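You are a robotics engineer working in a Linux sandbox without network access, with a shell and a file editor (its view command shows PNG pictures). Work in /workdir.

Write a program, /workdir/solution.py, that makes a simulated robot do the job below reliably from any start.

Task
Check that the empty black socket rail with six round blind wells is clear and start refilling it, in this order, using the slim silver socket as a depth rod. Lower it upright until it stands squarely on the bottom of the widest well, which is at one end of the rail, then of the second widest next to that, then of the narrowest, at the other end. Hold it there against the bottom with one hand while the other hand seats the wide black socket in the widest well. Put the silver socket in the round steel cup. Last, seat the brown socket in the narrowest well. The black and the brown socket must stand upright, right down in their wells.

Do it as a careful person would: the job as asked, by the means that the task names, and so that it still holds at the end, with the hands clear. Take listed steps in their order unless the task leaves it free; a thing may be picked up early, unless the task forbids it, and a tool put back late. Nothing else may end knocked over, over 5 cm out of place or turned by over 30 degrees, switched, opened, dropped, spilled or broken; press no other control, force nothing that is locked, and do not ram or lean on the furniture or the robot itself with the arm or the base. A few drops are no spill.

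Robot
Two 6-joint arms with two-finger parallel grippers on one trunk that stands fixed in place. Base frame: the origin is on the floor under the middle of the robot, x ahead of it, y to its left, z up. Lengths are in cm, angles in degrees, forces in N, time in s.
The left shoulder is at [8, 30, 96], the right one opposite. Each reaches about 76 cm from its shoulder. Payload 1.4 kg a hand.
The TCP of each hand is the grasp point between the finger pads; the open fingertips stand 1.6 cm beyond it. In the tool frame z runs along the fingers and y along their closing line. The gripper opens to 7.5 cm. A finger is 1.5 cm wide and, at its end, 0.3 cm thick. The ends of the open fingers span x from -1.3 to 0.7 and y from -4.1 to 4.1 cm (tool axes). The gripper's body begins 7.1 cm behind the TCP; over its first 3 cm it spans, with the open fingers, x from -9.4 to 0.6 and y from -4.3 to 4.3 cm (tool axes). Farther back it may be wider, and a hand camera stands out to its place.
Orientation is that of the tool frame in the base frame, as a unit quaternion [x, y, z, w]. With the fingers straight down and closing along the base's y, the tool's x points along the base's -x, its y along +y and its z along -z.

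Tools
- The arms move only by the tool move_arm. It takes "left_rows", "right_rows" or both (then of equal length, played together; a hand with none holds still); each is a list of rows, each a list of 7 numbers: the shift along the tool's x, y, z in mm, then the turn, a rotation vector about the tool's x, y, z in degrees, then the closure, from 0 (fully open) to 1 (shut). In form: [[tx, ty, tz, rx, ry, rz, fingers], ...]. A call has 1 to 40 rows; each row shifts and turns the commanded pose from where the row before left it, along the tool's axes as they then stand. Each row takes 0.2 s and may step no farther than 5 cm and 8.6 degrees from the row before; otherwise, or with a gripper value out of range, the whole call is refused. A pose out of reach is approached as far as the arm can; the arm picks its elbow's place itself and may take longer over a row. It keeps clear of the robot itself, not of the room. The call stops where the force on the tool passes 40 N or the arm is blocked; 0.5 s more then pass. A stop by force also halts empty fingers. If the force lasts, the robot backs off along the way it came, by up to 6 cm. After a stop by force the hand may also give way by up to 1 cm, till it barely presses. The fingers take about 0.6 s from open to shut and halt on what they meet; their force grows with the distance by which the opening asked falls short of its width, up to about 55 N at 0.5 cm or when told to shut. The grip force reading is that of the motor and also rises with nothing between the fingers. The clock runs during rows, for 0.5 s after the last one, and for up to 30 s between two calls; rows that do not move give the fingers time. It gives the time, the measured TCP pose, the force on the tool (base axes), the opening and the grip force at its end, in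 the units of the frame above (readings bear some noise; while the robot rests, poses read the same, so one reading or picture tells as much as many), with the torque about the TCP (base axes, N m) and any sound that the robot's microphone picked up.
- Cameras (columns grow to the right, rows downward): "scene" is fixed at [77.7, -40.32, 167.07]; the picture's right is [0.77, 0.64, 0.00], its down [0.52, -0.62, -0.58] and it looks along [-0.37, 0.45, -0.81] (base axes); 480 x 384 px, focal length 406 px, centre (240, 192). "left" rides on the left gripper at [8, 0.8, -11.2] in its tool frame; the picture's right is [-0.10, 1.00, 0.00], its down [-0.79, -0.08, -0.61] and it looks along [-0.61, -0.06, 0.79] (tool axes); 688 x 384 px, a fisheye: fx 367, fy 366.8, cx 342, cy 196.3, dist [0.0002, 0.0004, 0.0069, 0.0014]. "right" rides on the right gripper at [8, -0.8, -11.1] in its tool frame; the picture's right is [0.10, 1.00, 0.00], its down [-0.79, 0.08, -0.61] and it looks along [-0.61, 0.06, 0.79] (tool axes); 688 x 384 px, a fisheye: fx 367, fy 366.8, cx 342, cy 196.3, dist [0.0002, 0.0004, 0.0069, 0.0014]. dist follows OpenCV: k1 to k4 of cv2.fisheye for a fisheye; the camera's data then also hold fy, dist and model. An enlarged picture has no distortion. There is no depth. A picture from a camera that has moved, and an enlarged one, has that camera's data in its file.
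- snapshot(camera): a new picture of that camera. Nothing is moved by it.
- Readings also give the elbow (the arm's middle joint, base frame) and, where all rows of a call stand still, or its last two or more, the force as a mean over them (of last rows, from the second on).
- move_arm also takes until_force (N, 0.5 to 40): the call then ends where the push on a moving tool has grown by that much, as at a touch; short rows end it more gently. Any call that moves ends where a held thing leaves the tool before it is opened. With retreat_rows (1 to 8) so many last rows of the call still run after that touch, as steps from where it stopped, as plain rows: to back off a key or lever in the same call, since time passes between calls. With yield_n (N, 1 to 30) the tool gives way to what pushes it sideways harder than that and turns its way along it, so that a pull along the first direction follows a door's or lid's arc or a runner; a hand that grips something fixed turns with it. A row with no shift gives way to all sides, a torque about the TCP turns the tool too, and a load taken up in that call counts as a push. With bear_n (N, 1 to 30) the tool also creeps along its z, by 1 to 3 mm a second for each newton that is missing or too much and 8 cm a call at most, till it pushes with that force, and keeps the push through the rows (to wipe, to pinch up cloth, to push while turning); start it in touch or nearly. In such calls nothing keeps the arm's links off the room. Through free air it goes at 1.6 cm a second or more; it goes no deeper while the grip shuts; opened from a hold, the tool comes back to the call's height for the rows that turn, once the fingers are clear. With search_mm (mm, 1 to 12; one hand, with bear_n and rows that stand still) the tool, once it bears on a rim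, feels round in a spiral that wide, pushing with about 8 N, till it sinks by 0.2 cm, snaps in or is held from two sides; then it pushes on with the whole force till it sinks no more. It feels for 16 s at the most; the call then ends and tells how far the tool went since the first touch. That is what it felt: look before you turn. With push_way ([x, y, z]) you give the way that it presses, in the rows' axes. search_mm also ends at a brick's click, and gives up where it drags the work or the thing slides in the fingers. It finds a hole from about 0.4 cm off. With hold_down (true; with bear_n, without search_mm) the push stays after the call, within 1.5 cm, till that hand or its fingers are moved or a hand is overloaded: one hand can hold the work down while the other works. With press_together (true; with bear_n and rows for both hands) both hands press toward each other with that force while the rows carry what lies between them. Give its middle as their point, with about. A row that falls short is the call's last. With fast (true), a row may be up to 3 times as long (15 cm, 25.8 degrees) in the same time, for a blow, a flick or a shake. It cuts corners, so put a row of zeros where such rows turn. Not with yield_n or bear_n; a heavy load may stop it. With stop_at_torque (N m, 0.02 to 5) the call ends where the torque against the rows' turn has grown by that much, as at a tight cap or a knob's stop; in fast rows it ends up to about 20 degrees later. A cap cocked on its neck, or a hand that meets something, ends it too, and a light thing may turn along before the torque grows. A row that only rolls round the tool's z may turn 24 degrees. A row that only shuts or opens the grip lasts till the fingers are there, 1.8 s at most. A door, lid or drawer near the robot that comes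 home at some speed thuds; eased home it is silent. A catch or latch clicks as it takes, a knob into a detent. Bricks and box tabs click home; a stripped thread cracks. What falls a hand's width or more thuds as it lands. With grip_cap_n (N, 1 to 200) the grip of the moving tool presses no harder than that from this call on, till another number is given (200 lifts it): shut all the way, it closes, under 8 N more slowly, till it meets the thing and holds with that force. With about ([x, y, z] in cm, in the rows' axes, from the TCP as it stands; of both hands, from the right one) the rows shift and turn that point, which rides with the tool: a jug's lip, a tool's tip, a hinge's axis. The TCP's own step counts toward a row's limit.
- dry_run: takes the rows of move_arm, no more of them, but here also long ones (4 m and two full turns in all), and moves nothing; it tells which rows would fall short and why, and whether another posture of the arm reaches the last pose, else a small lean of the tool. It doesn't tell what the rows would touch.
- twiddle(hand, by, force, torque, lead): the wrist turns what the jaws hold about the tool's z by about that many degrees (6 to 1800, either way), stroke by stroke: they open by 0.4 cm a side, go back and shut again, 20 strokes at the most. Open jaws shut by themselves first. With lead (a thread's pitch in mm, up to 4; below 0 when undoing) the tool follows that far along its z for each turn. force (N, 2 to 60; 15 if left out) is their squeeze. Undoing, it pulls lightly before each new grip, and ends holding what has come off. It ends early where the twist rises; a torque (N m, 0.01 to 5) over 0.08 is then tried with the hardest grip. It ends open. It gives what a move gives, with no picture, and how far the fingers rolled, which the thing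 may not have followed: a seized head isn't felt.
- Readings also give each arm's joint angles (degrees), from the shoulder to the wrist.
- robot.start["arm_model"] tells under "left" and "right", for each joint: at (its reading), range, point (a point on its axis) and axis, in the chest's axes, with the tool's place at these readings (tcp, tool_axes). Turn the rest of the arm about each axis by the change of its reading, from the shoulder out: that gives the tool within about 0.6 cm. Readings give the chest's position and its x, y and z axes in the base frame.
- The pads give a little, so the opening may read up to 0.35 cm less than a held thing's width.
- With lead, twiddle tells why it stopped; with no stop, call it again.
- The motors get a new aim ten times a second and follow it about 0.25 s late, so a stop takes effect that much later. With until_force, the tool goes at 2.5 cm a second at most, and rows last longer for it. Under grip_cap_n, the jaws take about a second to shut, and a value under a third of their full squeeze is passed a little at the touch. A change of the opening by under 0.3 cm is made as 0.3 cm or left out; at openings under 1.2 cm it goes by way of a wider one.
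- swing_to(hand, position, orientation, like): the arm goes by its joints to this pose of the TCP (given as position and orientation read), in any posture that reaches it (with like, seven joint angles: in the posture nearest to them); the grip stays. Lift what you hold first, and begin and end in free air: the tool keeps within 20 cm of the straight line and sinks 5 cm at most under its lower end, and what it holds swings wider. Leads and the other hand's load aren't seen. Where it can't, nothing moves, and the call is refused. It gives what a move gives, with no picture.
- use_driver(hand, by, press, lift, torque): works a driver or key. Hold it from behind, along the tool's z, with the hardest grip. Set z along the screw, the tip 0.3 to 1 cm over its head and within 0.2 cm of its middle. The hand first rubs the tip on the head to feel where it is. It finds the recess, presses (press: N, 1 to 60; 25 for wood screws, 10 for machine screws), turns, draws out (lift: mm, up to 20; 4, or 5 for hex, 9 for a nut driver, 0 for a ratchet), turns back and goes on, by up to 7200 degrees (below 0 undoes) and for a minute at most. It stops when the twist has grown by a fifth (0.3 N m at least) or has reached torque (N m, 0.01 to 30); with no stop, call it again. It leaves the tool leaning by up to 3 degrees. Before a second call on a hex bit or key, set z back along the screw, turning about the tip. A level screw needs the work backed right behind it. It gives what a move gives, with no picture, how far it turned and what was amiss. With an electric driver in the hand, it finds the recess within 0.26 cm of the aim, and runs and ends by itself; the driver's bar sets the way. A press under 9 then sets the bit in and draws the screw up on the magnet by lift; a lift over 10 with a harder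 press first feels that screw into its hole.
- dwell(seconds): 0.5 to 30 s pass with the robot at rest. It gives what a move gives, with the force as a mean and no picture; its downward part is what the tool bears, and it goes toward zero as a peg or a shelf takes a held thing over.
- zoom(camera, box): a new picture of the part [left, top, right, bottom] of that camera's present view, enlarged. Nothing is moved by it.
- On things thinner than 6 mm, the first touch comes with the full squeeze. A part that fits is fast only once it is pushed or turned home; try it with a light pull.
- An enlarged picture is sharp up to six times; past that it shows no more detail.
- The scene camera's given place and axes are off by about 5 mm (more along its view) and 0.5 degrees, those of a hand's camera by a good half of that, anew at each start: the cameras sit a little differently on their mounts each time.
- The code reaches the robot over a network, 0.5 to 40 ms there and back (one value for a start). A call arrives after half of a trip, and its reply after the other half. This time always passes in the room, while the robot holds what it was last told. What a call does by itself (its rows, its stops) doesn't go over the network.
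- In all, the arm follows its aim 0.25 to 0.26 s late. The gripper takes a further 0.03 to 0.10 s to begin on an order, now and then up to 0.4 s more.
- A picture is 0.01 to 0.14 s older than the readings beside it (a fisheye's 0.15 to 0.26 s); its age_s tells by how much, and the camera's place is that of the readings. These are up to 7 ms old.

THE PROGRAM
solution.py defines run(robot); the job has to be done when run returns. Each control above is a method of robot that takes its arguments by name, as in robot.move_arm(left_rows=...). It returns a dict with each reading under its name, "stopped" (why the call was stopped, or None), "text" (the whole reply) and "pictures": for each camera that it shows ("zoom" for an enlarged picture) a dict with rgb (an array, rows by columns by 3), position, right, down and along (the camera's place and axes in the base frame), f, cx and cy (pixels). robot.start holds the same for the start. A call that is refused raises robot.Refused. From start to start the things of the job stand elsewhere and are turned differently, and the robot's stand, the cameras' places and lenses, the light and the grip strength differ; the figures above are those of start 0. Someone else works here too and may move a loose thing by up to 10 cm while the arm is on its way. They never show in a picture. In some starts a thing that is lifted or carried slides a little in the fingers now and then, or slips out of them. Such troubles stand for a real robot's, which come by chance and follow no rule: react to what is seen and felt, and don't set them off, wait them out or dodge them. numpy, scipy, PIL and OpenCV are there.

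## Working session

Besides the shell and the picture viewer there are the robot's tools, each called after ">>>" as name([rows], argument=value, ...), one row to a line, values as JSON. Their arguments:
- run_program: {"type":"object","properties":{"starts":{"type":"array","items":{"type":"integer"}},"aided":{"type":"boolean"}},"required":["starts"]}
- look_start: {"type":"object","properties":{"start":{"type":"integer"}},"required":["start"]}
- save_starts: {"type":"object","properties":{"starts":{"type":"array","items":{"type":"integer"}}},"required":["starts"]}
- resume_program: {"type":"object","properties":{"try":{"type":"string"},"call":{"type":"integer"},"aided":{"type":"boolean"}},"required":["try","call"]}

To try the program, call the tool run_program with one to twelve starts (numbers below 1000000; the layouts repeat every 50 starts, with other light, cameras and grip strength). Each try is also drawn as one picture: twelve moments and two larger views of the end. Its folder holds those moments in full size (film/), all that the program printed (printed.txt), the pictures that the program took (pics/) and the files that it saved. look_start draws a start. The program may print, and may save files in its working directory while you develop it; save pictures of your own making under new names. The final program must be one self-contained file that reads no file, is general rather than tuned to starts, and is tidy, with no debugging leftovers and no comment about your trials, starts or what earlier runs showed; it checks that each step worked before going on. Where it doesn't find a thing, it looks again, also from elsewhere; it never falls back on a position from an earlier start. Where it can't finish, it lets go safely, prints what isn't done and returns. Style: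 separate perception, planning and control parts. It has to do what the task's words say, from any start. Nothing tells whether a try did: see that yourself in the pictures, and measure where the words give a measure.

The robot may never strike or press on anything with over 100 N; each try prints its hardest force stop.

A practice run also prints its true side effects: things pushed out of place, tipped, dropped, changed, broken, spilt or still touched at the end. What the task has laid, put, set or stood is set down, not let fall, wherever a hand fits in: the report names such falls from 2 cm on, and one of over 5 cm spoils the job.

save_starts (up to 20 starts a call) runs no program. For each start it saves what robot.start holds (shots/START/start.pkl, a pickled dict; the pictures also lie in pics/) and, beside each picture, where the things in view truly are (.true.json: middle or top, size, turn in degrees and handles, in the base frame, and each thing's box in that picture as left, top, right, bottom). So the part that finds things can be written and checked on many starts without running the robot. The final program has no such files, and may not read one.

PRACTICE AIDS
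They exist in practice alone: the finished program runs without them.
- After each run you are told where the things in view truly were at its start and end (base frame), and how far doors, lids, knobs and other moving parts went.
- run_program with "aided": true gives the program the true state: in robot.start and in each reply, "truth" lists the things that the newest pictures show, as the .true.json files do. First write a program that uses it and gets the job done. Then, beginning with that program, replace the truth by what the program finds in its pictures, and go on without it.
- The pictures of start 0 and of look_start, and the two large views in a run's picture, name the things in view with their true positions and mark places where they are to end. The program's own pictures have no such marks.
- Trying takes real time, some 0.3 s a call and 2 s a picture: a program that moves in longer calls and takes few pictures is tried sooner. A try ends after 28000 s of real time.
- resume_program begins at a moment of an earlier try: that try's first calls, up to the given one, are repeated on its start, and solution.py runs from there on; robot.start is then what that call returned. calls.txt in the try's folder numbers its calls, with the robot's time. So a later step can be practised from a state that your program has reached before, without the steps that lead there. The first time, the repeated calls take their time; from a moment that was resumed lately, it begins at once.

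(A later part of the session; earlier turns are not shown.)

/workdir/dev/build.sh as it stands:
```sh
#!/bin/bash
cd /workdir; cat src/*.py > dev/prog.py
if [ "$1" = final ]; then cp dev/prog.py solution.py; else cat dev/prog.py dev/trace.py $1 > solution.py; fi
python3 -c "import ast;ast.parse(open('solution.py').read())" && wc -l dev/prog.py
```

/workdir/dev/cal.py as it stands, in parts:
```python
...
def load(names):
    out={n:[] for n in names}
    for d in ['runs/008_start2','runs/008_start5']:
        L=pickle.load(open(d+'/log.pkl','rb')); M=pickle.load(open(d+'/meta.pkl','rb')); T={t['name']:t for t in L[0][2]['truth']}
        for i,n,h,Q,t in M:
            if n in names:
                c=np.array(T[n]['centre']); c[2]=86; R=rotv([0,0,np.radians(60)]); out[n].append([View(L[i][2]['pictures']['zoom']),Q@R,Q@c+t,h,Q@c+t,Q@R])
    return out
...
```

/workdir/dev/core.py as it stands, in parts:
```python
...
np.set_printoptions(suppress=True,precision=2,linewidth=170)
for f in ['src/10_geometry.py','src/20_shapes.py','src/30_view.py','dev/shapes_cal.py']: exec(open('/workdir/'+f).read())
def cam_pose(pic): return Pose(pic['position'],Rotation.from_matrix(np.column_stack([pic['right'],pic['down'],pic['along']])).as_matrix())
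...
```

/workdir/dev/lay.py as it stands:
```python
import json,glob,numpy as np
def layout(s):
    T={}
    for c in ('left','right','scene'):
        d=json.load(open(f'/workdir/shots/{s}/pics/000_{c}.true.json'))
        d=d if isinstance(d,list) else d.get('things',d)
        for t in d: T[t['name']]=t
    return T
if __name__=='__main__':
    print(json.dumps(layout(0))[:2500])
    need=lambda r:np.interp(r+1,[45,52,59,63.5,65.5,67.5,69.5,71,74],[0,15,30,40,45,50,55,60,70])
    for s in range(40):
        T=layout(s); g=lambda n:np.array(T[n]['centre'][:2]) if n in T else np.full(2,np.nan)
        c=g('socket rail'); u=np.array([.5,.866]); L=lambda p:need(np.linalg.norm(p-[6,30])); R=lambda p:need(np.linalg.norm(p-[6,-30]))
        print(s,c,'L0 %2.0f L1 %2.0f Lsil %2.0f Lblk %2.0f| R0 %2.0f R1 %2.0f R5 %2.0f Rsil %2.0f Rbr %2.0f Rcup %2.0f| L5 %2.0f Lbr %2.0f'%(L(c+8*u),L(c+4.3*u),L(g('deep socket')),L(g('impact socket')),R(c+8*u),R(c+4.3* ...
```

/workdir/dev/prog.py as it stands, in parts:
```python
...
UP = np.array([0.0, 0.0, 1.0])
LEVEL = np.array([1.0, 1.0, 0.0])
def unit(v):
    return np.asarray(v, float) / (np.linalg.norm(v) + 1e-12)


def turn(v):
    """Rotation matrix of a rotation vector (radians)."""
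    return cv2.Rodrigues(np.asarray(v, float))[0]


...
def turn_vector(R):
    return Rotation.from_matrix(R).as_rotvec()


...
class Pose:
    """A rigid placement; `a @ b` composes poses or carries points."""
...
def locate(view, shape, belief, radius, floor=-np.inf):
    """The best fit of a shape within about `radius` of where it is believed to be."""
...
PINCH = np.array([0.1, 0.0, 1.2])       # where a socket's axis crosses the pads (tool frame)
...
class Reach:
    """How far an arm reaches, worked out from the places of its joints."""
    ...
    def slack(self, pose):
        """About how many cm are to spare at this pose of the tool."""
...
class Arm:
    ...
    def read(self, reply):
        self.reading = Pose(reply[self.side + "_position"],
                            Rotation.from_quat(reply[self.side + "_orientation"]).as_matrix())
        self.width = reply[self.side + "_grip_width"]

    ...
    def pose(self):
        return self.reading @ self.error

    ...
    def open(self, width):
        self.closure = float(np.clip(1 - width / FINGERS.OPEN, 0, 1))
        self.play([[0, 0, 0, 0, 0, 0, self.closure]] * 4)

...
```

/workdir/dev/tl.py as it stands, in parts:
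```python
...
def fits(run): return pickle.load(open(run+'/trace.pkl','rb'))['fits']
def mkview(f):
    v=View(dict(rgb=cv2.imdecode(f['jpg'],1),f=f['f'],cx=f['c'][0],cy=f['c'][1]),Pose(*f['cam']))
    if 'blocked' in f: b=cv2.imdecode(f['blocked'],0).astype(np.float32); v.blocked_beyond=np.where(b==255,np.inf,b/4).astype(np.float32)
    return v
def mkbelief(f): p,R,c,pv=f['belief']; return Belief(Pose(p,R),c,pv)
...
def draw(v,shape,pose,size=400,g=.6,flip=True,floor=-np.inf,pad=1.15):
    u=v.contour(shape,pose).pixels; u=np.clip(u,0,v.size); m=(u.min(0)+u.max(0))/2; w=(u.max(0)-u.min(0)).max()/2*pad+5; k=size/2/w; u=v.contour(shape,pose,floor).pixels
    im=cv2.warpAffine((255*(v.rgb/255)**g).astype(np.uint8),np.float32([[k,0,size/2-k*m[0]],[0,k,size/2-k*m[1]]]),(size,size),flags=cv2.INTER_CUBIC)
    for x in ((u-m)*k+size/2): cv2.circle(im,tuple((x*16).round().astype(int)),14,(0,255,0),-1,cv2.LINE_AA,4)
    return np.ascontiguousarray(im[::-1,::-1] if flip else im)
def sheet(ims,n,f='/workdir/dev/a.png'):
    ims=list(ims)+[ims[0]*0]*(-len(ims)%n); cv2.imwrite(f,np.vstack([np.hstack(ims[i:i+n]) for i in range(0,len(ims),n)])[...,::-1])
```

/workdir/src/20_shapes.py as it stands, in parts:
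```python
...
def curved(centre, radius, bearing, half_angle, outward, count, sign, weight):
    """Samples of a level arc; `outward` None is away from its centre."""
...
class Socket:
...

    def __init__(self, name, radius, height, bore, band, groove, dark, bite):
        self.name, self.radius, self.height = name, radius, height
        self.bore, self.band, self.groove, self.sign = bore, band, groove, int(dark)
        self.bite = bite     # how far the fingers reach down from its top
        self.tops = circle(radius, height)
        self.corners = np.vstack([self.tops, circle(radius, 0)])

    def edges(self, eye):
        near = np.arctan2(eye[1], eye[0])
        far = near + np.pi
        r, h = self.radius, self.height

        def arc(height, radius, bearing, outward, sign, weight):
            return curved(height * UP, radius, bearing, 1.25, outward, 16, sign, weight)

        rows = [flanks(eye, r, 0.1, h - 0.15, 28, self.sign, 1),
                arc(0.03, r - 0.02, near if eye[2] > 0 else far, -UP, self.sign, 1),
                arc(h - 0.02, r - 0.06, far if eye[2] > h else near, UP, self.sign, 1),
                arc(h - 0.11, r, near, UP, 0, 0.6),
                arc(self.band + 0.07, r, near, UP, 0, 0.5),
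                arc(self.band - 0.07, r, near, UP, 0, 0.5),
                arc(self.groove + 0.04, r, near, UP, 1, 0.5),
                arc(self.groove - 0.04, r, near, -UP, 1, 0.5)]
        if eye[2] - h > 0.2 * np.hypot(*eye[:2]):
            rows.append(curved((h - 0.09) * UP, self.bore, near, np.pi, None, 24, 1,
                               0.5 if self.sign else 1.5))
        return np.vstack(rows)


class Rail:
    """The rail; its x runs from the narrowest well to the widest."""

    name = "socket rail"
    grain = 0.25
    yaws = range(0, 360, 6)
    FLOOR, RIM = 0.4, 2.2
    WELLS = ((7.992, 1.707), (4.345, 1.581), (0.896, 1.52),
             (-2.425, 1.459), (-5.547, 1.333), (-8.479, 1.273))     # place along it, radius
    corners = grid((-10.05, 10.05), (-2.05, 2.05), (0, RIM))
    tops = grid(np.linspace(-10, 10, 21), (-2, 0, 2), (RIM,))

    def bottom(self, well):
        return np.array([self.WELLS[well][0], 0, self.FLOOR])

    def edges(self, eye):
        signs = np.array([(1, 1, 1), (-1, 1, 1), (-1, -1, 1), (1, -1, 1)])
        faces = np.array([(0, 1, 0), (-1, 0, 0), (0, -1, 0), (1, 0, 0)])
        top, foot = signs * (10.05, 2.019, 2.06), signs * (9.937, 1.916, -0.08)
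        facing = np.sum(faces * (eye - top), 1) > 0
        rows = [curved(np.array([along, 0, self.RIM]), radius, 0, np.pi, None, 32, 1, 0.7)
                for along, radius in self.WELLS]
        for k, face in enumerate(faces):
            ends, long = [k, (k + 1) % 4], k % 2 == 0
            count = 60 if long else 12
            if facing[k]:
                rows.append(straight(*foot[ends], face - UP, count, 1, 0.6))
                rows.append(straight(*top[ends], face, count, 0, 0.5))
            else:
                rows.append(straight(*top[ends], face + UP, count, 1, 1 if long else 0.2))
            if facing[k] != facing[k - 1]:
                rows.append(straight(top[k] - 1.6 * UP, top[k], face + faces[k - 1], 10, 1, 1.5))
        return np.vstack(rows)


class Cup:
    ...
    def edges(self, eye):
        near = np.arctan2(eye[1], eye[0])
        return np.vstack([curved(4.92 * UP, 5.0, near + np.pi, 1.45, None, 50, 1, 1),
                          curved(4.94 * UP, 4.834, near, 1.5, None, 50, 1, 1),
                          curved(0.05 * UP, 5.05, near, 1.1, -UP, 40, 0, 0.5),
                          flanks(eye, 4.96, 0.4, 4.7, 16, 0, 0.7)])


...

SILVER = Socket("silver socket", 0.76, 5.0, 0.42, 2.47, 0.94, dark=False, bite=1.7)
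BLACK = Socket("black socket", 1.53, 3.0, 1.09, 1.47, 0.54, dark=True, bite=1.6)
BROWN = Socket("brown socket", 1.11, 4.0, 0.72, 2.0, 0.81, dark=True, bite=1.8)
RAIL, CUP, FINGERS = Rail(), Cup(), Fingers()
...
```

```bash
cd /workdir && cut -c1-170 runs/013_start22/trace.txt | head -24; echo; grep -n -B2 -A3 FAIL runs/013_start{9,37}/trace.txt | cut -c1-190 | head -30; python3 dev/lay.py | tail -40
```

```text
  mount left 0.86 [ 0.27 -0.26  0.13]
  mount right 0.91 [ 0.27  0.17 -0.05]
    8 sight l black  sc 0.66 sh 1.00 ppc  45 tipz 96.26 d [ 0.08 -0.63  0.5 ] [-2.9 -3.9 -0.1] err [ 0.08 -0.63  0.5 ] [ 1.5 -4.6 -0.6] 
   16 sight l black  sc 0.04 sh 1.00 ppc  73 tipz 90.48 d [0. 0. 0.] [0. 0. 0.] err [ 0.1  -0.65  0.47] [ 1.5 -4.6 -0.6] FAIL
the black socket is not where it was
   20 sight l black  sc 0.47 sh 1.00 ppc  39 tipz 98.09 d [-1.31  3.97  1.62] [ 1.3 -0.6  0.5] err [-1.31  3.97  1.62] [-1.3  0.1  0.6] 
   23 sight l black  sc 0.50 sh 1.00 ppc  78 tipz 91.37 d [-0.82  0.83 -0.22] [-1.8 -0.4  0.4] err [-2.03  4.88  1.27] [-0.7 -1.2 -0.5] 
   32 sight l black  sc 0.65 sh 1.00 ppc  61 tipz 95.18 d [ 2.    2.21 -1.32] [-4.  -2.7  0.7] err [-2.16  5.05  0.73] [ 2.  -3.8 -3.6] 
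   34 sight l black  sc 0.56 sh 1.00 ppc  76 tipz 89.99 d [-0.02  0.11 -0.66] [-0.6 -0.  -0.6] err [-2.1   5.1   0.55] [ 2.9 -3.8 -3.5] 
   43 sight l silver sc 0.28 sh 1.00 ppc  59 tipz 98.67 d [0. 0. 0.] [0. 0. 0.] err [0.03 5.48 0.85] [ 2.9 -3.8 -3.5] FAIL
the silver socket is not where it was
   45 sight l silver sc 0.89 sh 0.73 ppc  53 tipz 98.67 d [-0.87 -0.25  1.33] [-3.3 -4.6 -0.1] err [-0.87 -0.25  1.33] [ 0.2 -5.7  0. ] 
   48 sight l silver sc 0.76 sh 0.95 ppc  95 tipz 93.48 d [ 0.16  0.09 -0.14] [ 0.1  0.4 -0.6] err [-0.62 -0.19  1.23] [ 0.7 -5.3  0.4] 
   56 sight l silver sc 0.86 sh 1.00 ppc  59 tipz 97.99 d [-0.34 -0.03 -0.35] [-3.4  1.   0. ] err [-0.56 -0.56  0.92] [ 3.4 -4.3 -1.6] 
   59 sight l silver sc 0.75 sh 1.00 ppc  77 tipz 92.29 d [ 0.03  0.   -0.02] [-0.1 -0.3  0.3] err [-0.54 -0.62  0.87] [ 3.4 -4.5 -2. ] 
   66 sight l socket sc 0.76 sh 0.86 ppc  26 tipz 99.59 d [ 1.67 -0.57  2.46] [ 0.3 -5.   0.9] err [ 1.15 -1.07  3.41] [ 1.4 -9.2 -2.3] 
   71 sight l socket sc 0.15 sh 0.73 ppc  33 tipz 91.17 d [0. 0. 0.] [0. 0. 0.] err [ 1.36 -1.07  3.33] [ 1.4 -9.2 -2.3] FAIL
the socket rail is not where it was
   76 settle l 5 calls True [ 0.18 -0.11 -0.08] 0.7
   79 settle l 3 calls EXC [ 0.6  -0.19  2.34] 2.0
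the left hand can't get where it should
   82 settle l 3 calls EXC [ 0.64 -0.16  2.07] 1.1
the left hand can't get where it should
   87 settle l 5 calls False [-0.18 -0.   -0.55] 2.9

runs/013_start9/trace.txt-20-  109 sight l socket sc 0.78 sh 0.61 ppc  45 tipz 91.19 d [-0.17 -0.18 -0.06] [-0.1  0.2 -0.4] err [-0.44 -0.52  0.43] [ 1.  -0.9 -0.8] 
runs/013_start9/trace.txt-21-  116 sight r brown  sc 0.70 sh 1.00 ppc  46 tipz 96.21 d [ 0.23 -0.55 -1.17] [ 0.2  3.8 -0.1] err [ 0.23 -0.55 -1.17] [-1.   3.6  0.7] 
runs/013_start9/trace.txt:22:  120 sight r brown  sc 0.03 sh 1.00 ppc  77 tipz 91.52 d [0. 0. 0.] [0. 0. 0.] err [ 0.28 -0.55 -1.16] [-1.   3.6  0.7] FAIL
runs/013_start9/trace.txt-23-the brown socket is not where it was
runs/013_start9/trace.txt:24:  122 sight r brown  sc 0.38 sh 1.00 ppc  41 tipz 96.01 d [0. 0. 0.] [0. 0. 0.] err [0. 0. 0.] [0. 0. 0.] FAIL
runs/013_start9/trace.txt-25-the brown socket is not where it was
runs/013_start9/trace.txt:26:  124 sight r brown  sc 0.27 sh 1.00 ppc  46 tipz 97.78 d [0. 0. 0.] [0. 0. 0.] err [0. 0. 0.] [0. 0. 0.] FAIL
runs/013_start9/trace.txt-27-the brown socket is not where it was
runs/013_start9/trace.txt-28-  126 sight r silver sc 0.74 sh 1.00 ppc  47 tipz 96.72 d [-0.05 -0.85 -0.89] [-1.1  3.5 -0.1] err [-0.05 -0.85 -0.89] [-0.8  3.6  0.6] 
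runs/013_start9/trace.txt-29-  133 sight r silver sc 0.77 sh 1.00 ppc  72 tipz 92.60 d [-0.   -0.14 -0.06] [-0.2 -0.1  0.7] err [ 0.   -0.99 -0.95] [-0.9  3.6 -0.1] 
0 [58.  0.] L0 36 L1 35 Lsil  9 Lblk  6| R0 51 R1 43 R5 19 Rsil 18 Rbr  5 Rcup 36| L5 36 Lbr 13 [-12   3] [-6 24] [-14  -3]
1 [63. -5.] L0 52 L1 51 Lsil  3 Lblk 38| R0 56 R1 48 R5 25 Rsil 16 Rbr  7 Rcup 60| L5 53 Lbr 39 [-19  10] [ 2 18] [-13  -9]
2 [58.  5.] L0 32 L1 30 Lsil  0 Lblk 13| R0 60 R1 50 R5 24 Rsil  7 Rbr  3 Rcup  0| L5 29 Lbr 11 [-18  -2] [-2 20] [-16  -8]
3 [58. -5.] L0 40 L1 40 Lsil  8 Lblk  0| R0 45 R1 37 R5 15 Rsil  4 Rbr 13 Rcup  4| L5 43 Lbr 66 [-16   4] [-19   8] [ -3 -17]
4 [63. -5.] L0 52 L1 51 Lsil 11 Lblk 20| R0 56 R1 48 R5 25 Rsil 13 Rbr  9 Rcup 13| L5 53 Lbr 32 [-18   6] [-8 15] [-13  -5]
5 [58.  0.] L0 36 L1 35 Lsil  8 Lblk 24| R0 51 R1 43 R5 19 Rsil 11 Rbr 23 Rcup 47| L5 36 Lbr 70 [-14   1] [ 3 23] [  2 -20]
6 [53.  0.] L0 26 L1 25 Lsil  9 Lblk  0| R0 41 R1 34 R5  9 Rsil  0 Rbr  0 Rcup 12| L5 27 Lbr 30 [-15  -6] [-14  22] [-11 -16]
7 [63.  5.] L0 43 L1 41 Lsil  5 Lblk  0| R0 70 R1 62 R5 33 Rsil 36 Rbr  4 Rcup 66| L5 39 Lbr 27 [-14   8] [-15  26] [-16 -14]
8 [63.  0.] L0 47 L1 46 Lsil 15 Lblk 16| R0 64 R1 54 R5 29 Rsil 12 Rbr  4 Rcup 58| L5 45 Lbr 70 [-17  -1] [-8 16] [-11 -27]
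9 [53.  0.] L0 26 L1 25 Lsil 16 Lblk  0| R0 41 R1 34 R5  9 Rsil  0 Rbr 20 Rcup  0| L5 27 Lbr 55 [-13  -9] [-11   5] [  4 -16]
10 [63.  5.] L0 43 L1 41 Lsil  9 Lblk  0| R0 70 R1 62 R5 33 Rsil 27 Rbr 12 Rcup 29| L5 39 Lbr 10 [-14   2] [-18   9] [-18  -4]
11 [63.  0.] L0 47 L1 46 Lsil 25 Lblk  1| R0 64 R1 54 R5 29 Rsil 20 Rbr  2 Rcup 41| L5 45 Lbr 54 [-12  -2] [-15  16] [-13 -22]
12 [58. 10.] L0 29 L1 27 Lsil  0 Lblk  0| R0 70 R1 59 R5 30 Rsil 13 Rbr  6 Rcup 23| L5 24 Lbr 49 [-17  -4] [-18   8] [ -7 -28]
13 [58. -5.] L0 40 L1 40 Lsil 15 Lblk  0| R0 45 R1 37 R5 15 Rsil  0 Rbr  0 Rcup 32| L5 43 Lbr 28 [-20  -5] [-20  20] [-17 -10]
14 [63.  0.] L0 47 L1 46 Lsil 22 Lblk 34| R0 64 R1 54 R5 29 Rsil 19 Rbr 31 Rcup 11| L5 45 Lbr 70 [-13  -1] [ 1 15] [  0 -19]
15 [58.  0.] L0 36 L1 35 Lsil 13 Lblk  0| R0 51 R1 43 R5 19 Rsil 42 Rbr  0 Rcup 31| L5 36 Lbr 26 [-5 12] [-14  16] [-15 -12]
16 [58. 10.] L0 29 L1 27 Lsil  0 Lblk  0| R0 70 R1 59 R5 30 Rsil 19 Rbr 35 Rcup 25| L5 24 Lbr 50 [-14  -3] [-18  11] [  3 -17]
17 [63. -5.] L0 52 L1 51 Lsil 33 Lblk 28| R0 56 R1 48 R5 25 Rsil  1 Rbr  0 Rcup 31| L5 53 Lbr 70 [-16  -8] [-4 13] [-13 -24]
18 [58.  0.] L0 36 L1 35 Lsil  0 Lblk 26| R0 51 R1 43 R5 19 Rsil 15 Rbr  0 Rcup 20| L5 36 Lbr 21 [-18   8] [ 3 19] [-14  -8]
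19 [63.  0.] L0 47 L1 46 Lsil 11 Lblk 43| R0 64 R1 54 R5 29 Rsil 20 Rbr  4 Rcup 44| L5 45 Lbr 59 [-16   3] [ 5 16] [-12 -23]
20 [63.  5.] L0 43 L1 41 Lsil 20 Lblk 36| R0 70 R1 62 R5 33 Rsil 27 Rbr  4 Rcup 14| L5 39 Lbr 45 [-11  -2] [ 3 18] [-13 -22]
21 [58.  0.] L0 36 L1 35 Lsil  7 Lblk 11| R0 51 R1 43 R5 19 Rsil  0 Rbr  0 Rcup 30| L5 36 Lbr 42 [-18  -2] [-6 13] [-11 -19]
22 [58.  5.] L0 32 L1 30 Lsil  0 Lblk  0| R0 60 R1 50 R5 24 Rsil 36 Rbr 21 Rcup 21| L5 29 Lbr 12 [-12  11] [-18  14] [-10  -1]
23 [63.  0.] L0 47 L1 46 Lsil 11 Lblk  0| R0 64 R1 54 R5 29 Rsil 13 Rbr  7 Rcup 42| L5 45 Lbr 32 [-18   1] [-20  23] [-14 -10]
24 [63.  5.] L0 43 L1 41 Lsil 11 Lblk  1| R0 70 R1 62 R5 33 Rsil  6 Rbr 42 Rcup 42| L5 39 Lbr 64 [-20  -7] [-13  18] [  3 -14]
25 [53.  5.] L0 22 L1 20 Lsil  0 Lblk  0| R0 49 R1 40 R5 15 Rsil 10 Rbr  0 Rcup 15| L5 21 Lbr 44 [-13   0] [-19  16] [ -8 -26]
26 [53.  5.] L0 22 L1 20 Lsil  0 Lblk  7| R0 49 R1 40 R5 15 Rsil 22 Rbr  0 Rcup 22| L5 21 Lbr 35 [-10   4] [-1 13] [ -8 -21]
27 [68. 10.] L0 52 L1 49 Lsil 12 Lblk  5| R0 70 R1 70 R5 50 Rsil 31 Rbr 37 Rcup 30| L5 44 Lbr 47 [-17  -2] [-16  17] [ -6 -15]
28 [58.  0.] L0 36 L1 35 Lsil 28 Lblk  0| R0 51 R1 43 R5 19 Rsil  3 Rbr  0 Rcup  8| L5 36 Lbr 43 [-11 -10] [-14   9] [-13 -20]
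29 [63.  0.] L0 47 L1 46 Lsil 10 Lblk 43| R0 64 R1 54 R5 29 Rsil 33 Rbr  9 Rcup 69| L5 45 Lbr 28 [-13  10] [ 6 18] [-14  -8]
30 [58.  0.] L0 36 L1 35 Lsil  2 Lblk  0| R0 51 R1 43 R5 19 Rsil 11 Rbr  0 Rcup  1| L5 36 Lbr 34 [-16   3] [-15  18] [-12 -14]
31 [63.  5.] L0 43 L1 41 Lsil  4 Lblk  3| R0 70 R1 62 R5 33 Rsil 19 Rbr 40 Rcup 42| L5 39 Lbr 58 [-18   1] [-12  26] [  2 -12]
32 [63. -5.] L0 52 L1 51 Lsil 17 Lblk 10| R0 56 R1 48 R5 25 Rsil  0 Rbr  4 Rcup 33| L5 53 Lbr 62 [-20  -1] [-11  20] [-11 -19]
33 [53.  0.] L0 26 L1 25 Lsil  0 Lblk  0| R0 41 R1 34 R5  9 Rsil 27 Rbr  0 Rcup 28| L5 27 Lbr 10 [-10  13] [-8 26] [-13  -5]
34 [58.  0.] L0 36 L1 35 Lsil  0 Lblk  0| R0 51 R1 43 R5 19 Rsil 12 Rbr  1 Rcup 18| L5 36 Lbr  9 [-18   6] [-9 20] [-17  -3]
35 [58.  0.] L0 36 L1 35 Lsil 10 Lblk  0| R0 51 R1 43 R5 19 Rsil  0 Rbr  0 Rcup  4| L5 36 Lbr 55 [-18  -5] [-20  16] [-14 -26]
36 [63. 15.] L0 38 L1 35 Lsil  0 Lblk  1| R0 70 R1 70 R5 46 Rsil 30 Rbr 32 Rcup 29| L5 28 Lbr 14 [-20   0] [-13   7] [-12  -7]
37 [58.  0.] L0 36 L1 35 Lsil  7 Lblk  0| R0 51 R1 43 R5 19 Rsil 24 Rbr 19 Rcup 24| L5 36 Lbr 56 [-11   7] [-14  14] [ -1 -16]
38 [58.  5.] L0 32 L1 30 Lsil 20 Lblk  0| R0 60 R1 50 R5 24 Rsil  4 Rbr 24 Rcup 10| L5 29 Lbr 44 [-13 -11] [-19  11] [ -1 -14]
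39 [58.  5.] L0 32 L1 30 Lsil 12 Lblk  5| R0 60 R1 50 R5 24 Rsil 23 Rbr  1 Rcup 16| L5 29 Lbr 17 [-10   0] [-6 21] [-15 -11]
```

```bash
cd /workdir && python3 - <<'E'
import re
s=open('src/20_shapes.py').read()
s=s.replace('''    def __init__(self, name, radius, height, bore, band, groove, dark, bite):
        self.name, self.radius, self.height = name, radius, height
        self.bore, self.band, self.groove, self.sign = bore, band, groove, int(dark)
''','''    def __init__(self, name, radius, height, bore, groove, dark, bite):
        self.name, self.radius, self.height = name, radius, height
        self.bore, self.groove, self.sign = bore, groove, int(dark)
''')
s=s.replace('''arc(0.03, r - 0.02, near''','''arc(0.0, r - 0.015, near''')
s=s.replace('''arc(h - 0.11, r, near, UP, 0, 0.6)''','''arc(h - 0.09, r, near, UP, 0, 0.6)''')
s=s.replace('''arc(self.band + 0.07, r''','''arc(h / 2 + 0.05, r''').replace('''arc(self.band - 0.07, r''','''arc(h / 2 - 0.09, r''')
s=s.replace('(h - 0.09) * UP, self.bore','(h - 0.08) * UP, self.bore')
s=s.replace('''    WELLS = ((7.992, 1.707), (4.345, 1.581), (0.896, 1.52),
             (-2.425, 1.459), (-5.547, 1.333), (-8.479, 1.273)) ''','''    WELLS = ((8.008, 1.709), (4.365, 1.584), (0.917, 1.522),
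             (-2.401, 1.459), (-5.527, 1.334), (-8.465, 1.275)) ''')
s=s.replace('signs * (10.05, 2.019, 2.06), signs * (9.937, 1.916, -0.08)','signs * (10.044, 2.032, 2.111), signs * (9.935, 1.977, -0.05)')
s=s.replace('FLOOR, RIM = 0.4, 2.2','FLOOR, RIM = 0.4, 2.23')
s=s.replace('''curved(4.92 * UP, 5.0, near''','''curved(4.91 * UP, 4.99, near''').replace('curved(4.94 * UP, 4.834','curved(4.96 * UP, 4.844').replace('curved(0.05 * UP, 5.05','curved(0.03 * UP, 4.79')
s=s.replace('0.76, 5.0, 0.42, 2.47, 0.94,','0.77, 5.0, 0.414, 0.95,').replace('1.53, 3.0, 1.09, 1.47, 0.54,','1.593, 3.0, 1.107, 0.5,').replace('1.11, 4.0, 0.72, 2.0, 0.81,','1.15, 4.0, 0.726, 0.76,')
open('src/20_shapes.py','w').write(s)
E
dev/build.sh; cat > dev/v13.py <<'E'
from tl import *
ims=[]
for f in fits('runs/013_start22'):
    if f['kind']=='sight' and f['shape']=='socket rail' and f['n']<100:
        v=mkview(f); b=mkbelief(f); m=locate(v,RAIL,b,f['radius'])
        print(f['n'],f['radius'],np.sqrt(np.diag(b.cov))*[1,1,1,57,57,57],f'{m.score:.2f} {m.merit:.2f}',m.pose.p-b.pose.p,np.degrees(turn_vector(m.pose.R@b.pose.R.T)),f['truth']['socket rail']['centre'],f['truth']['socket rail']['yaw'])
        ims.append(draw(v,RAIL,m.pose,600))
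sheet(ims,2)
E
cd dev && cd .. && python3 -c "import sys;sys.path.insert(0,'dev');exec(open('dev/v13.py').read())"
```

```text
1059 dev/prog.py
66 4.355920096533812 [1.37 1.37 0.98 2.07 2.08 3.96] 0.82 0.61 [-3.1   0.49 -2.51] [ 0.    5.48 -0.99] [58.0, 5.0, 87.1] -120.0
71 1.948556791375803 [0.45 0.45 0.45 0.97 0.97 0.97] 0.15 0.09 [ 0.47 -0.1   0.49] [ 0.21 -0.14  0.  ] [58.0, 5.0, 87.1] -120.0
```

View /workdir/dev/a.png

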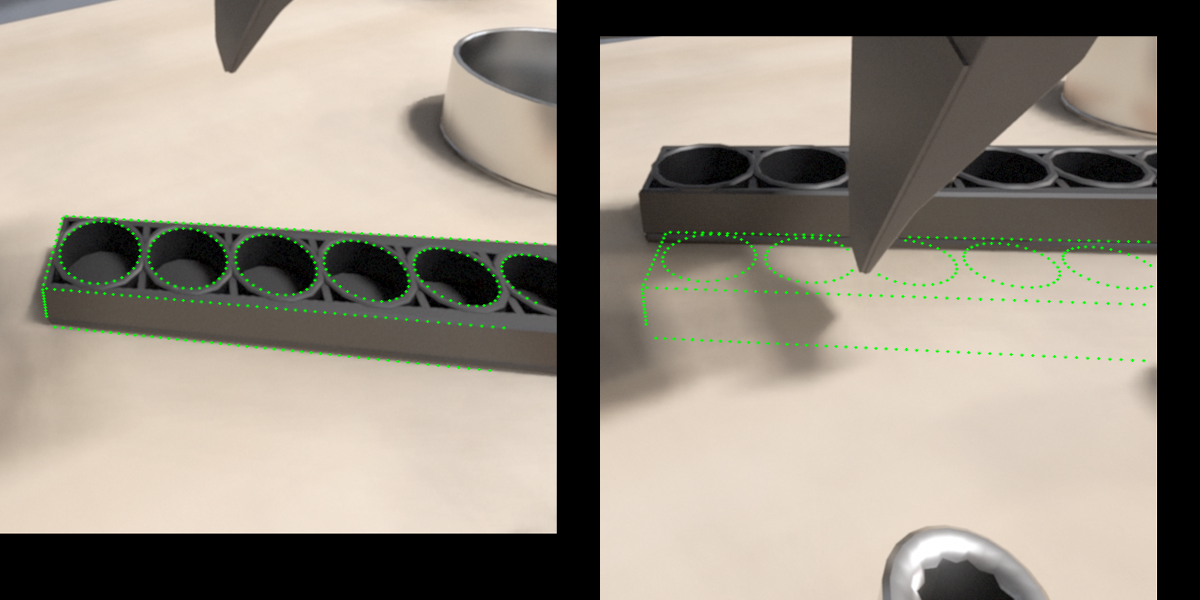

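```bash
cd /workdir && python3 - <<'E'
import pickle,numpy as np
np.set_printoptions(suppress=True,precision=2,linewidth=200)
from scipy.spatial.transform import Rotation as Ro
d=pickle.load(open('runs/013_start22/trace.pkl','rb'))
for n,name,kw,o in d['moves']:
    if 56<=n<=90:
        r=np.array(kw.get('left_rows',[[0]*7]))
        R=Ro.from_quat(o['left_orientation']).as_matrix()
        print(n,len(r),r[:,:6].sum(0),o['time'],o['left_position'],round(np.degrees(np.arccos(-R[2,2])),1),o['left_joint angles'],o['left_ft_force'],o['stopped'])
E
sed -n 60,72p runs/013_start22/calls.txt | cut -c1-200; ls runs/013_start22/pics | sed -n 1,200p | tr '\n' ' ' | cut -c1-600
```

```text
57 5 [ 6.98 -3.94 60.33 -3.02 -0.68  1.89] 45.6 [46.41, 16.15, 93.14] 33.6 [23.2, 17.0, 0.0, 99.3, 33.8, 106.0, 19.2] [-0.1, 0.3, 2.0] None
58 3 [ 2.64  0.32  2.57  0.   -0.11  0.12] 46.7 [46.32, 16.19, 92.43] 33.8 [23.3, 17.0, 0.0, 100.9, 32.0, 106.2, 19.2] [1.7, -0.7, 0.8] None
63 5 [-13.56   4.82 -59.28   0.19   0.11   0.75] 48.5 [44.2, 16.37, 97.31] 32.8 [24.4, 12.0, 0.0, 95.6, 43.7, 106.5, 19.2] [-4.4, 3.4, -3.5] None
64 3 [-3.21 -1.02 -5.02  0.08 -0.27 -0.16] 49.6 [44.25, 16.07, 97.89] 33.2 [24.7, 11.9, 0.0, 94.6, 44.4, 106.6, 19.2] [0.0, 0.8, -2.3] None
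65 7 [-101.4    -3.21   66.43    9.01    9.02   16.12] 51.3 [55.67, 14.45, 97.25] 22.8 [18.9, 57.4, 0.0, 20.8, 79.5, 95.0, 0.4] [-2.9, -0.5, 0.0] None
69 6 [23.09 -2.95 77.35  3.26  4.34  1.81] 53.5 [56.59, 14.11, 89.87] 19.4 [18.1, 57.4, 0.0, 37.8, 65.4, 91.4, -2.3] [-12.2, 4.3, -2.5] None
70 3 [ 4.11  1.28  3.64 -0.04  0.44 -0.07] 54.6 [56.23, 14.38, 88.95] 18.4 [17.9, 56.9, 0.0, 40.6, 64.2, 91.4, -2.4] [-3.7, 1.3, -1.1] None
72 4 [-10.95   1.02 -33.23   0.     0.     0.  ] 56.0 [55.88, 14.66, 91.47] 16.3 [17.7, 66.1, 0.0, 16.5, 81.1, 91.4, -2.4] [3.9, -1.5, -2.0] None
73 3 [-5.83 -0.97 -5.37 -0.05 -0.63  0.02] 57.2 [57.03, 14.25, 94.76] 22.3 [17.8, 62.5, 0.0, 16.7, 78.5, 91.4, -2.4] [-4.6, 0.1, 0.7] None
74 3 [14.98 -2.28 19.28  0.17  3.89  0.12] 58.3 [55.83, 14.5, 91.79] 16.6 [17.9, 65.8, 0.0, 16.5, 81.1, 91.3, -2.6] [-4.4, 2.3, 0.1] None
75 3 [-4.82  0.41 -3.52 -0.11 -0.55 -0.05] 59.0 [55.82, 14.5, 91.79] 16.6 [17.9, 65.8, 0.0, 16.5, 81.2, 91.3, -2.6] [-4.2, 1.4, 1.0] None
76 3 [-4.93  0.45 -3.45 -0.11 -0.55 -0.05] 60.3 [56.06, 14.49, 92.53] 17.7 [17.8, 65.0, 0.0, 16.4, 80.9, 91.3, -2.5] [-4.3, 2.0, 1.6] None
77 3 [ -4.76   0.53 -16.52   0.     0.     0.  ] 61.0 [55.83, 14.54, 91.43] 16.2 [17.8, 66.4, 0.0, 16.2, 81.3, 91.2, -2.5] [-3.2, 0.6, -0.2] None
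78 4 [-10.21   1.23 -26.36  -0.17  -1.5   -0.07] 61.7 [55.18, 14.72, 90.21] 13.7 [17.9, 68.5, 0.0, 14.5, 83.4, 91.3, -2.5] [2.7, -0.6, -3.9] None
79 4 [-21.44   2.29 -35.28  -0.31  -4.05  -0.16] 62.4 [55.5, 14.67, 91.92] 15.8 [17.8, 66.4, 0.0, 14.8, 83.0, 91.2, -2.6] [2.4, -0.5, -2.6] None
80 3 [ -8.34   0.85 -21.01   0.     0.     0.  ] 63.1 [56.06, 14.48, 93.66] 19.0 [17.8, 63.5, 0.0, 16.8, 80.8, 91.2, -2.6] [-3.5, 0.8, -0.2] None
81 3 [ 3.21  0.02 -5.29  0.14  3.27  0.07] 63.8 [55.67, 14.54, 93.52] 18.0 [17.9, 64.5, 0.0, 15.0, 82.6, 91.2, -2.5] [1.6, -0.7, -1.6] None
82 3 [ 0.45  0.68 -4.97  0.05  0.66 -0.01] 64.9 [54.88, 14.82, 92.12] 14.7 [17.9, 65.3, 0.0, 16.5, 83.6, 91.3, -2.6] [4.0, -0.6, -1.7] None
83 3 [ -6.28   0.72 -19.67   0.     0.     0.  ] 65.6 [55.66, 14.68, 94.59] 18.9 [17.8, 62.8, 0.0, 16.0, 82.3, 91.2, -2.6] [-3.3, 0.8, 1.1] None
84 3 [ 7.03 -1.27  0.64  0.19  4.2   0.05] 66.3 [55.47, 14.67, 94.79] 18.8 [17.8, 62.4, 0.0, 16.1, 82.7, 91.2, -2.6] [-4.2, 1.4, 1.3] None
85 3 [ 5.86 -0.68  2.95  0.16  4.09 -0.06] 67.0 [54.77, 14.9, 93.61] 15.9 [17.8, 64.0, 0.0, 15.6, 84.6, 91.2, -2.6] [-1.0, -0.6, 0.6] None
86 3 [-1.63 -0.21 -3.8   0.03  0.35 -0.  ] 67.7 [54.77, 14.88, 92.84] 15.0 [17.8, 65.3, 0.0, 14.8, 84.9, 91.2, -2.6] [2.0, -0.7, -3.2] None
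87 3 [ -3.35   0.2  -13.09  -0.07   0.24   0.  ] 68.5 [55.0, 14.84, 94.72] 17.6 [17.8, 62.3, 0.0, 16.5, 83.7, 91.2, -2.6] [-3.5, 0.4, 0.3] None
88 15 [ 234.43  101.94 -176.16   -5.35   -7.05  -19.35] 72.0 [28.44, 29.75, 102.4] 22.4 [1.1, -20.5, 0.0, 111.5, 66.6, 90.9, 1.1] [-1.1, -0.2, -5.2] None
89 1 [0 0 0 0 0 0] 75.8 [28.64, 29.75, 102.74] 23.1 [1.1, -20.5, 0.0, 110.9, 66.6, 90.9, 1.1] [-2.0, -0.6, -2.6] None
60 46.8 s zoom
61 46.9 s zoom
62 46.9 s zoom
63 48.5 s move_arm
64 49.6 s move_arm
65 51.3 s move_arm
66 51.3 s zoom
67 51.5 s zoom
68 51.5 s zoom
69 53.5 s move_arm
70 54.6 s move_arm
71 54.6 s zoom
72 56.0 s move_arm
000_left.json 000_left.png 000_right.json 000_right.png 000_scene.json 000_scene.png 003_zoom.json 003_zoom.png 007_zoom.json 007_zoom.png 009_zoom.json 009_zoom.png 010_zoom.json 010_zoom.png 011_zoom.json 011_zoom.png 012_zoom.json 012_zoom.png 013_zoom.json 013_zoom.png 014_zoom.json 014_zoom.png 018_zoom.json 018_zoom.png 023_zoom.json 023_zoom.png 026_zoom.json 026_zoom.png 027_zoom.json 027_zoom.png 028_zoom.json 028_zoom.png 029_zoom.json 029_zoom.png 030_zoom.json 030_zoom.png 031_zoom.json 031_zoom.png 036_zoom.json 036_zoom.png 038_zoom.json 038_zoom.png 039_zoom.json 039_zoom.png 04
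```

```bash
cd /workdir && python3 - <<'E'
import sys;sys.path.insert(0,'dev')
from tl import *
st=pickle.load(open('shots/22/start.pkl','rb')); Rc=Reach(st,'left')
print(st['arm_model']['left']['range'],Rc.upper,Rc.fore,Rc.link,Rc.offset,Rc.wrist,Rc.most_bend)
for run in ('013_start22','012_start0'):
  d=pickle.load(open(f'runs/{run}/trace.pkl','rb'))
  L=[]
  for n,name,kw,o in d['moves']:
    P=Pose(o['left_position'],Rotation.from_quat(o['left_orientation']).as_matrix()); L.append((o['left_joint angles'][3],round(Rc.slack(P),2),o['left_joint angles'][4]))
  L=sorted(set(L)); print([tuple(map(float,x)) for x in L[:60:3]])
E
```

```text
[[-148.0, 173.0], [-88.0, 118.0], [0.0, 0.0], [2.0, 175.0], [-88.0, 88.0], [2.0, 178.0], [-118.0, 118.0]] 26.39909468144694 25.223532662971696 7.4032568962597045 2.000024999843752 [ -4.4    0.   -16.63] 101.77581235410227
[(14.5, 0.04, 83.4), (15.0, 0.02, 82.6), (16.1, 0.01, 82.7), (16.5, -0.25, 83.7), (16.5, 0.02, 81.1), (16.8, 0.04, 80.8), (40.6, 1.41, 64.2), (77.9, 6.54, 56.8), (97.8, 10.1, 42.6), (105.7, 9.64, 44.3), (107.2, 9.98, 43.0), (110.1, 11.2, 38.3), (110.3, 4.04, 66.7), (110.3, 4.07, 66.7), (110.4, 4.07, 66.7), (110.4, 4.3, 65.7), (110.5, 4.08, 66.6), (110.6, 4.09, 66.6), (110.7, 4.08, 66.6), (110.8, 4.1, 66.6)]
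[(29.6, 0.5, 53.2), (42.7, 1.65, 49.7), (44.6, 1.85, 42.0), (45.9, 2.0, 41.8), (46.6, 2.09, 37.9), (46.7, 2.1, 42.2), (47.1, 2.16, 42.1), (47.2, 2.21, 39.5), (47.5, 2.22, 37.9), (47.7, 2.24, 42.3), (47.9, 2.26, 40.3), (48.1, 2.29, 40.9), (48.2, 2.31, 37.0), (48.4, 2.31, 38.6), (48.5, 2.38, 36.8), (48.9, 2.38, 38.2), (49.1, 2.45, 36.0), (49.3, 2.43, 37.0), (49.6, 2.48, 36.0), (49.8, 2.52, 44.7)]
```

```bash
cd /workdir && cat > dev/mv.py <<'E'
import sys;sys.path.insert(0,'/workdir/dev')
from tl import *
run,side,a,b=sys.argv[1],sys.argv[2],int(sys.argv[3]),int(sys.argv[4]); tip=np.array(eval(sys.argv[5])) if len(sys.argv)>5 else PINCH
d=pickle.load(open(f'/workdir/runs/{run}/trace.pkl','rb')); prev=None
base=np.array([6,30 if side=='left' else -30,0])
for n,name,kw,o in d['moves']:
    P=Pose(o[side+'_position'],Rotation.from_quat(o[side+'_orientation']).as_matrix())
    if a<=n<=b and prev is not None:
        C=Pose()
        for r in kw.get(side+'_rows',[]): C=C@Pose(np.array(r[:3])/10,turn(np.radians(r[3:6])))
        out=unit((P.p-base)*LEVEL); F=np.array([out,np.cross(UP,out),UP])
        print(n,name[:4],'cmd',F@prev.R@(C@tip-tip),'did',F@(P@tip-prev@tip),'rot',np.degrees(F@turn_vector(P.R@prev.R.T)).round(1),'z %.2f'%(P@tip)[2],'w',o[side+'_grip_width'],'F',(F@o[side+'_ft_force']).round(1),o['stopped'] or '')
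    prev=P
E
python3 dev/mv.py 012_start0 left 53 67 2.6,0,4.27; python3 dev/mv.py 012_start0 left 80 93 2.6,0,4.27;python3 dev/mv.py 012_start0 right 146 165 3,0,3.85; python3 dev/mv.py 012_start0 right 310 320 3,0,3.85
```

```text
53 move cmd [ 0.02 -0.04 -0.35] did [ 0.03 -0.02 -0.21] rot [0. 0. 0.] z 89.08 w 1.39 F [-0.7 -0.8  1.5] 
54 move cmd [-0.01 -0.03 -0.35] did [ 0.04  0.   -0.2 ] rot [ 0.  -0.1  0. ] z 88.88 w 1.39 F [-0.3 -0.9  1.4] 
55 move cmd [-0.04 -0.03 -0.35] did [-0.16  0.02 -0.77] rot [0.  0.5 0. ] z 88.11 w 1.39 F [ 0.1 -0.4  1.1] 
56 move cmd [ 0.08 -0.04 -0.35] did [ 0.07 -0.11 -1.  ] rot [-0.4 -0.1 -0.4] z 87.11 w 1.39 F [4.  0.2 0.8] 
57 move cmd [ 0.03  0.04 -0.35] did [ 0.15  0.03 -0.22] rot [ 0.  -0.4  0.1] z 86.89 w 1.39 F [6.4 0.  1.9] 
58 move cmd [-0.09  0.02 -0.35] did [ 0.26  0.02 -0.02] rot [ 0.  -0.6 -0. ] z 86.87 w 1.39 F [8.7 0.  2.6] 
59 move cmd [ 0.   -0.   -0.35] did [ 0.05 -0.03 -0.03] rot [ 0.  -0.2  0.1] z 86.84 w 1.39 F [ 6.8 -0.2  2.5] 
60 dwel cmd [0. 0. 0.] did [0.01 0.   0.  ] rot [-0.1 -0.1 -0. ] z 86.84 w 1.39 F [ 6.1 -0.3  1.8] 
62 move cmd [-0.01  0.    0.65] did [-0.05 -0.01  0.03] rot [-0.   0.1 -0. ] z 86.87 w 1.39 F [-2.4 -0.8 -1.6] 
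63 move cmd [-0.03  0.02  3.5 ] did [-0.36  0.05  4.1 ] rot [0.2 0.3 0.1] z 90.97 w 1.39 F [-12.7  -0.8  -3.3] 
64 move cmd [ 0.31 -0.04 -0.42] did [ 0.21 -0.03 -0.6 ] rot [-0.   0.3  0. ] z 90.36 w 1.39 F [-7.7  0.1 -2.4] 
65 move cmd [0.   0.01 3.1 ] did [0.11 0.03 3.17] rot [ 0.  -0.3 -0. ] z 93.54 w 1.39 F [-7.6 -0.2 -2.4] 
66 move cmd [-2.4  -3.72 -0.11] did [-2.61 -3.56 -1.37] rot [ 0.1  1.9 -3.3] z 92.17 w 1.39 F [7.5 0.1 1.4] 
67 move cmd [ 0.25 -0.16  1.26] did [ 0.13 -0.03  0.69] rot [ 0.1 -0.8 -0.1] z 92.86 w 1.39 F [-0.3  0.8 -1.6] 
80 move cmd [ 0.01  0.05 -0.35] did [-0.06 -0.   -0.58] rot [-0.   0.2 -0.1] z 88.96 w 1.39 F [ 2.9 -0.6  1.5] 
81 move cmd [ 0.06  0.06 -0.35] did [ 0.03  0.   -0.4 ] rot [0. 0. 0.] z 88.56 w 1.39 F [ 2.7 -0.9  1.6] 
82 move cmd [ 0.03  0.05 -0.35] did [ 0.1   0.02 -0.17] rot [ 0.  -0.2  0.1] z 88.39 w 1.39 F [ 1.4 -0.6  1.8] 
83 move cmd [-0.04  0.04 -0.35] did [-0.06  0.03 -0.51] rot [-0.   0.3 -0.1] z 87.88 w 1.39 F [-0.  -0.4  0.8] 
84 move cmd [ 0.    0.01 -0.35] did [ 0.05 -0.   -0.18] rot [-0.  -0.2  0.1] z 87.70 w 1.39 F [ 3.2 -0.9  1.1] 
85 move cmd [-0.03  0.01 -0.35] did [-0.11 -0.01 -0.48] rot [-0.   0.1  0. ] z 87.22 w 1.39 F [ 3.  -1.1  0.7] 
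86 move cmd [ 0.05  0.02 -0.35] did [ 0.06  0.03 -0.26] rot [0. 0. 0.] z 86.96 w 1.39 F [ 2.5 -0.9  1.6] 
87 move cmd [ 0.   -0.01 -0.35] did [ 0.25 -0.01 -0.11] rot [ 0.  -0.6 -0. ] z 86.85 w 1.39 F [ 2.6 -0.2  2.5] 
88 move cmd [-0.19 -0.   -0.35] did [ 0.15 -0.02  0.02] rot [ 0.1 -0.6  0.1] z 86.87 w 1.39 F [-1.7 -1.1  0.5] 
89 dwel cmd [0. 0. 0.] did [0.   0.   0.01] rot [0. 0. 0.] z 86.88 w 1.39 F [-1.5  0.1  0.2] 
91 move cmd [-0.01 -0.    0.61] did [-0.39 -0.01  0.03] rot [-0.1  0.8 -0.1] z 86.90 w 1.39 F [-4.9 -0.2 -1.5] 
92 move cmd [-0.02 -0.    3.5 ] did [-0.16  0.08  3.82] rot [0. 0. 0.] z 90.72 w 1.39 F [-7.1 -1.3 -2.6] 
93 move cmd [-0.01 -0.    3.15] did [-0.13 -0.05  2.96] rot [0.1 0.1 0. ] z 93.68 w 1.39 F [-8.8  0.6 -3.5] 
146 move cmd [-0.03 -0.09 -0.35] did [-0.04 -0.01 -0.36] rot [0. 0. 0.] z 90.04 w 1.37 F [-0.4 -0.4  2.7] 
147 move cmd [ 0.01 -0.08 -0.35] did [ 0.08 -0.12 -0.32] rot [ 0.  -0.4 -0.2] z 89.72 w 1.37 F [ 1.3 -0.5  1. ] 
148 move cmd [-0.06  0.02 -0.35] did [-0.16  0.06 -0.45] rot [-0.   0.2  0.1] z 89.26 w 1.37 F [ 0.7 -0.6  2.7] 
149 move cmd [ 0.06 -0.03 -0.35] did [ 0.08 -0.02 -0.31] rot [0.  0.  0.2] z 88.95 w 1.37 F [ 1.2 -0.   1.7] 
150 move cmd [ 0.   -0.01 -0.35] did [ 0.07  0.01 -0.25] rot [0. 0. 0.] z 88.70 w 1.37 F [-0.2  0.1  1.2] 
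151 move cmd [-0.06 -0.02 -0.35] did [-0.04  0.02 -0.32] rot [0. 0. 0.] z 88.38 w 1.37 F [ 0.3 -0.5  2.4] 
152 move cmd [-0.02 -0.04 -0.35] did [-0.   -0.08 -0.34] rot [0. 0. 0.] z 88.04 w 1.37 F [0.4 0.3 1.3] 
153 move cmd [-0.02  0.02 -0.35] did [-0.04  0.05 -0.38] rot [0.2 0.1 0.1] z 87.66 w 1.37 F [-0.5  1.5  1.4] 
154 move cmd [ 0.01 -0.02 -0.35] did [ 0.25 -0.01 -0.01] rot [ 0.  -0.5 -0. ] z 87.65 w 1.37 F [-0.9  1.2  1.8] 
155 move cmd [ 0.    0.   -0.35] did [ 0.19  0.01 -0.02] rot [ 0.  -0.6 -0. ] z 87.64 w 1.37 F [-0.4  1.   2.9] 
156 move cmd [ 0.01  0.   -0.35] did [ 0.15  0.03 -0.  ] rot [-0.  -0.3 -0.1] z 87.63 w 1.37 F [-3.8  0.5  3.3] 
157 move cmd [ 0.01  0.   -0.35] did [ 0.11  0.01 -0.  ] rot [-0.1 -0.2  0. ] z 87.63 w 1.37 F [-5.4 -0.9  2.5] 
158 dwel cmd [0. 0. 0.] did [ 0.01 -0.    0.  ] rot [0. 0. 0.] z 87.63 w 1.37 F [-4.6  0.9  3.6] 
160 move cmd [0. 0. 0.] did [ 0.02 -0.01  0.  ] rot [0. 0. 0.] z 87.63 w 1.37 F [-3.8  0.3  2.6] 
162 move cmd [0. 0. 0.] did [0.01 0.01 0.  ] rot [ 0.1 -0.1 -0.1] z 87.63 w 1.37 F [-5.   0.3  2.8] 
163 move cmd [0. 0. 0.] did [ 0.01 -0.    0.  ] rot [0. 0. 0.] z 87.63 w 1.37 F [-5.1 -0.3  3.1] 
164 move cmd [0. 0. 0.] did [ 0.01 -0.    0.  ] rot [0. 0. 0.] z 87.63 w 1.37 F [-4.2 -0.7  3.5] 
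165 move cmd [0. 0. 0.] did [0. 0. 0.] rot [0. 0. 0.] z 87.63 w 1.37 F [-4.8 -0.3  4. ] 
310 move cmd [0. 0. 0.] did [ 0.01 -0.    0.  ] rot [0. 0. 0.] z 87.65 w 1.37 F [-0.4 -0.3  3.3] 
311 move cmd [0. 0. 0.] did [0. 0. 0.] rot [0. 0. 0.] z 87.65 w 1.37 F [-1.4  0.5  1.8] 
312 move cmd [0. 0. 0.] did [0. 0. 0.] rot [0. 0. 0.] z 87.65 w 1.37 F [-0.3 -0.4  3. ] 
313 move cmd [0. 0. 0.] did [0. 0. 0.] rot [0. 0. 0.] z 87.65 w 1.37 F [-1.2  0.3  2.7] 
314 move cmd [0. 0. 0.] did [0. 0. 0.] rot [0. 0. 0.] z 87.65 w 1.37 F [-0.2  0.7  2.2] 
```

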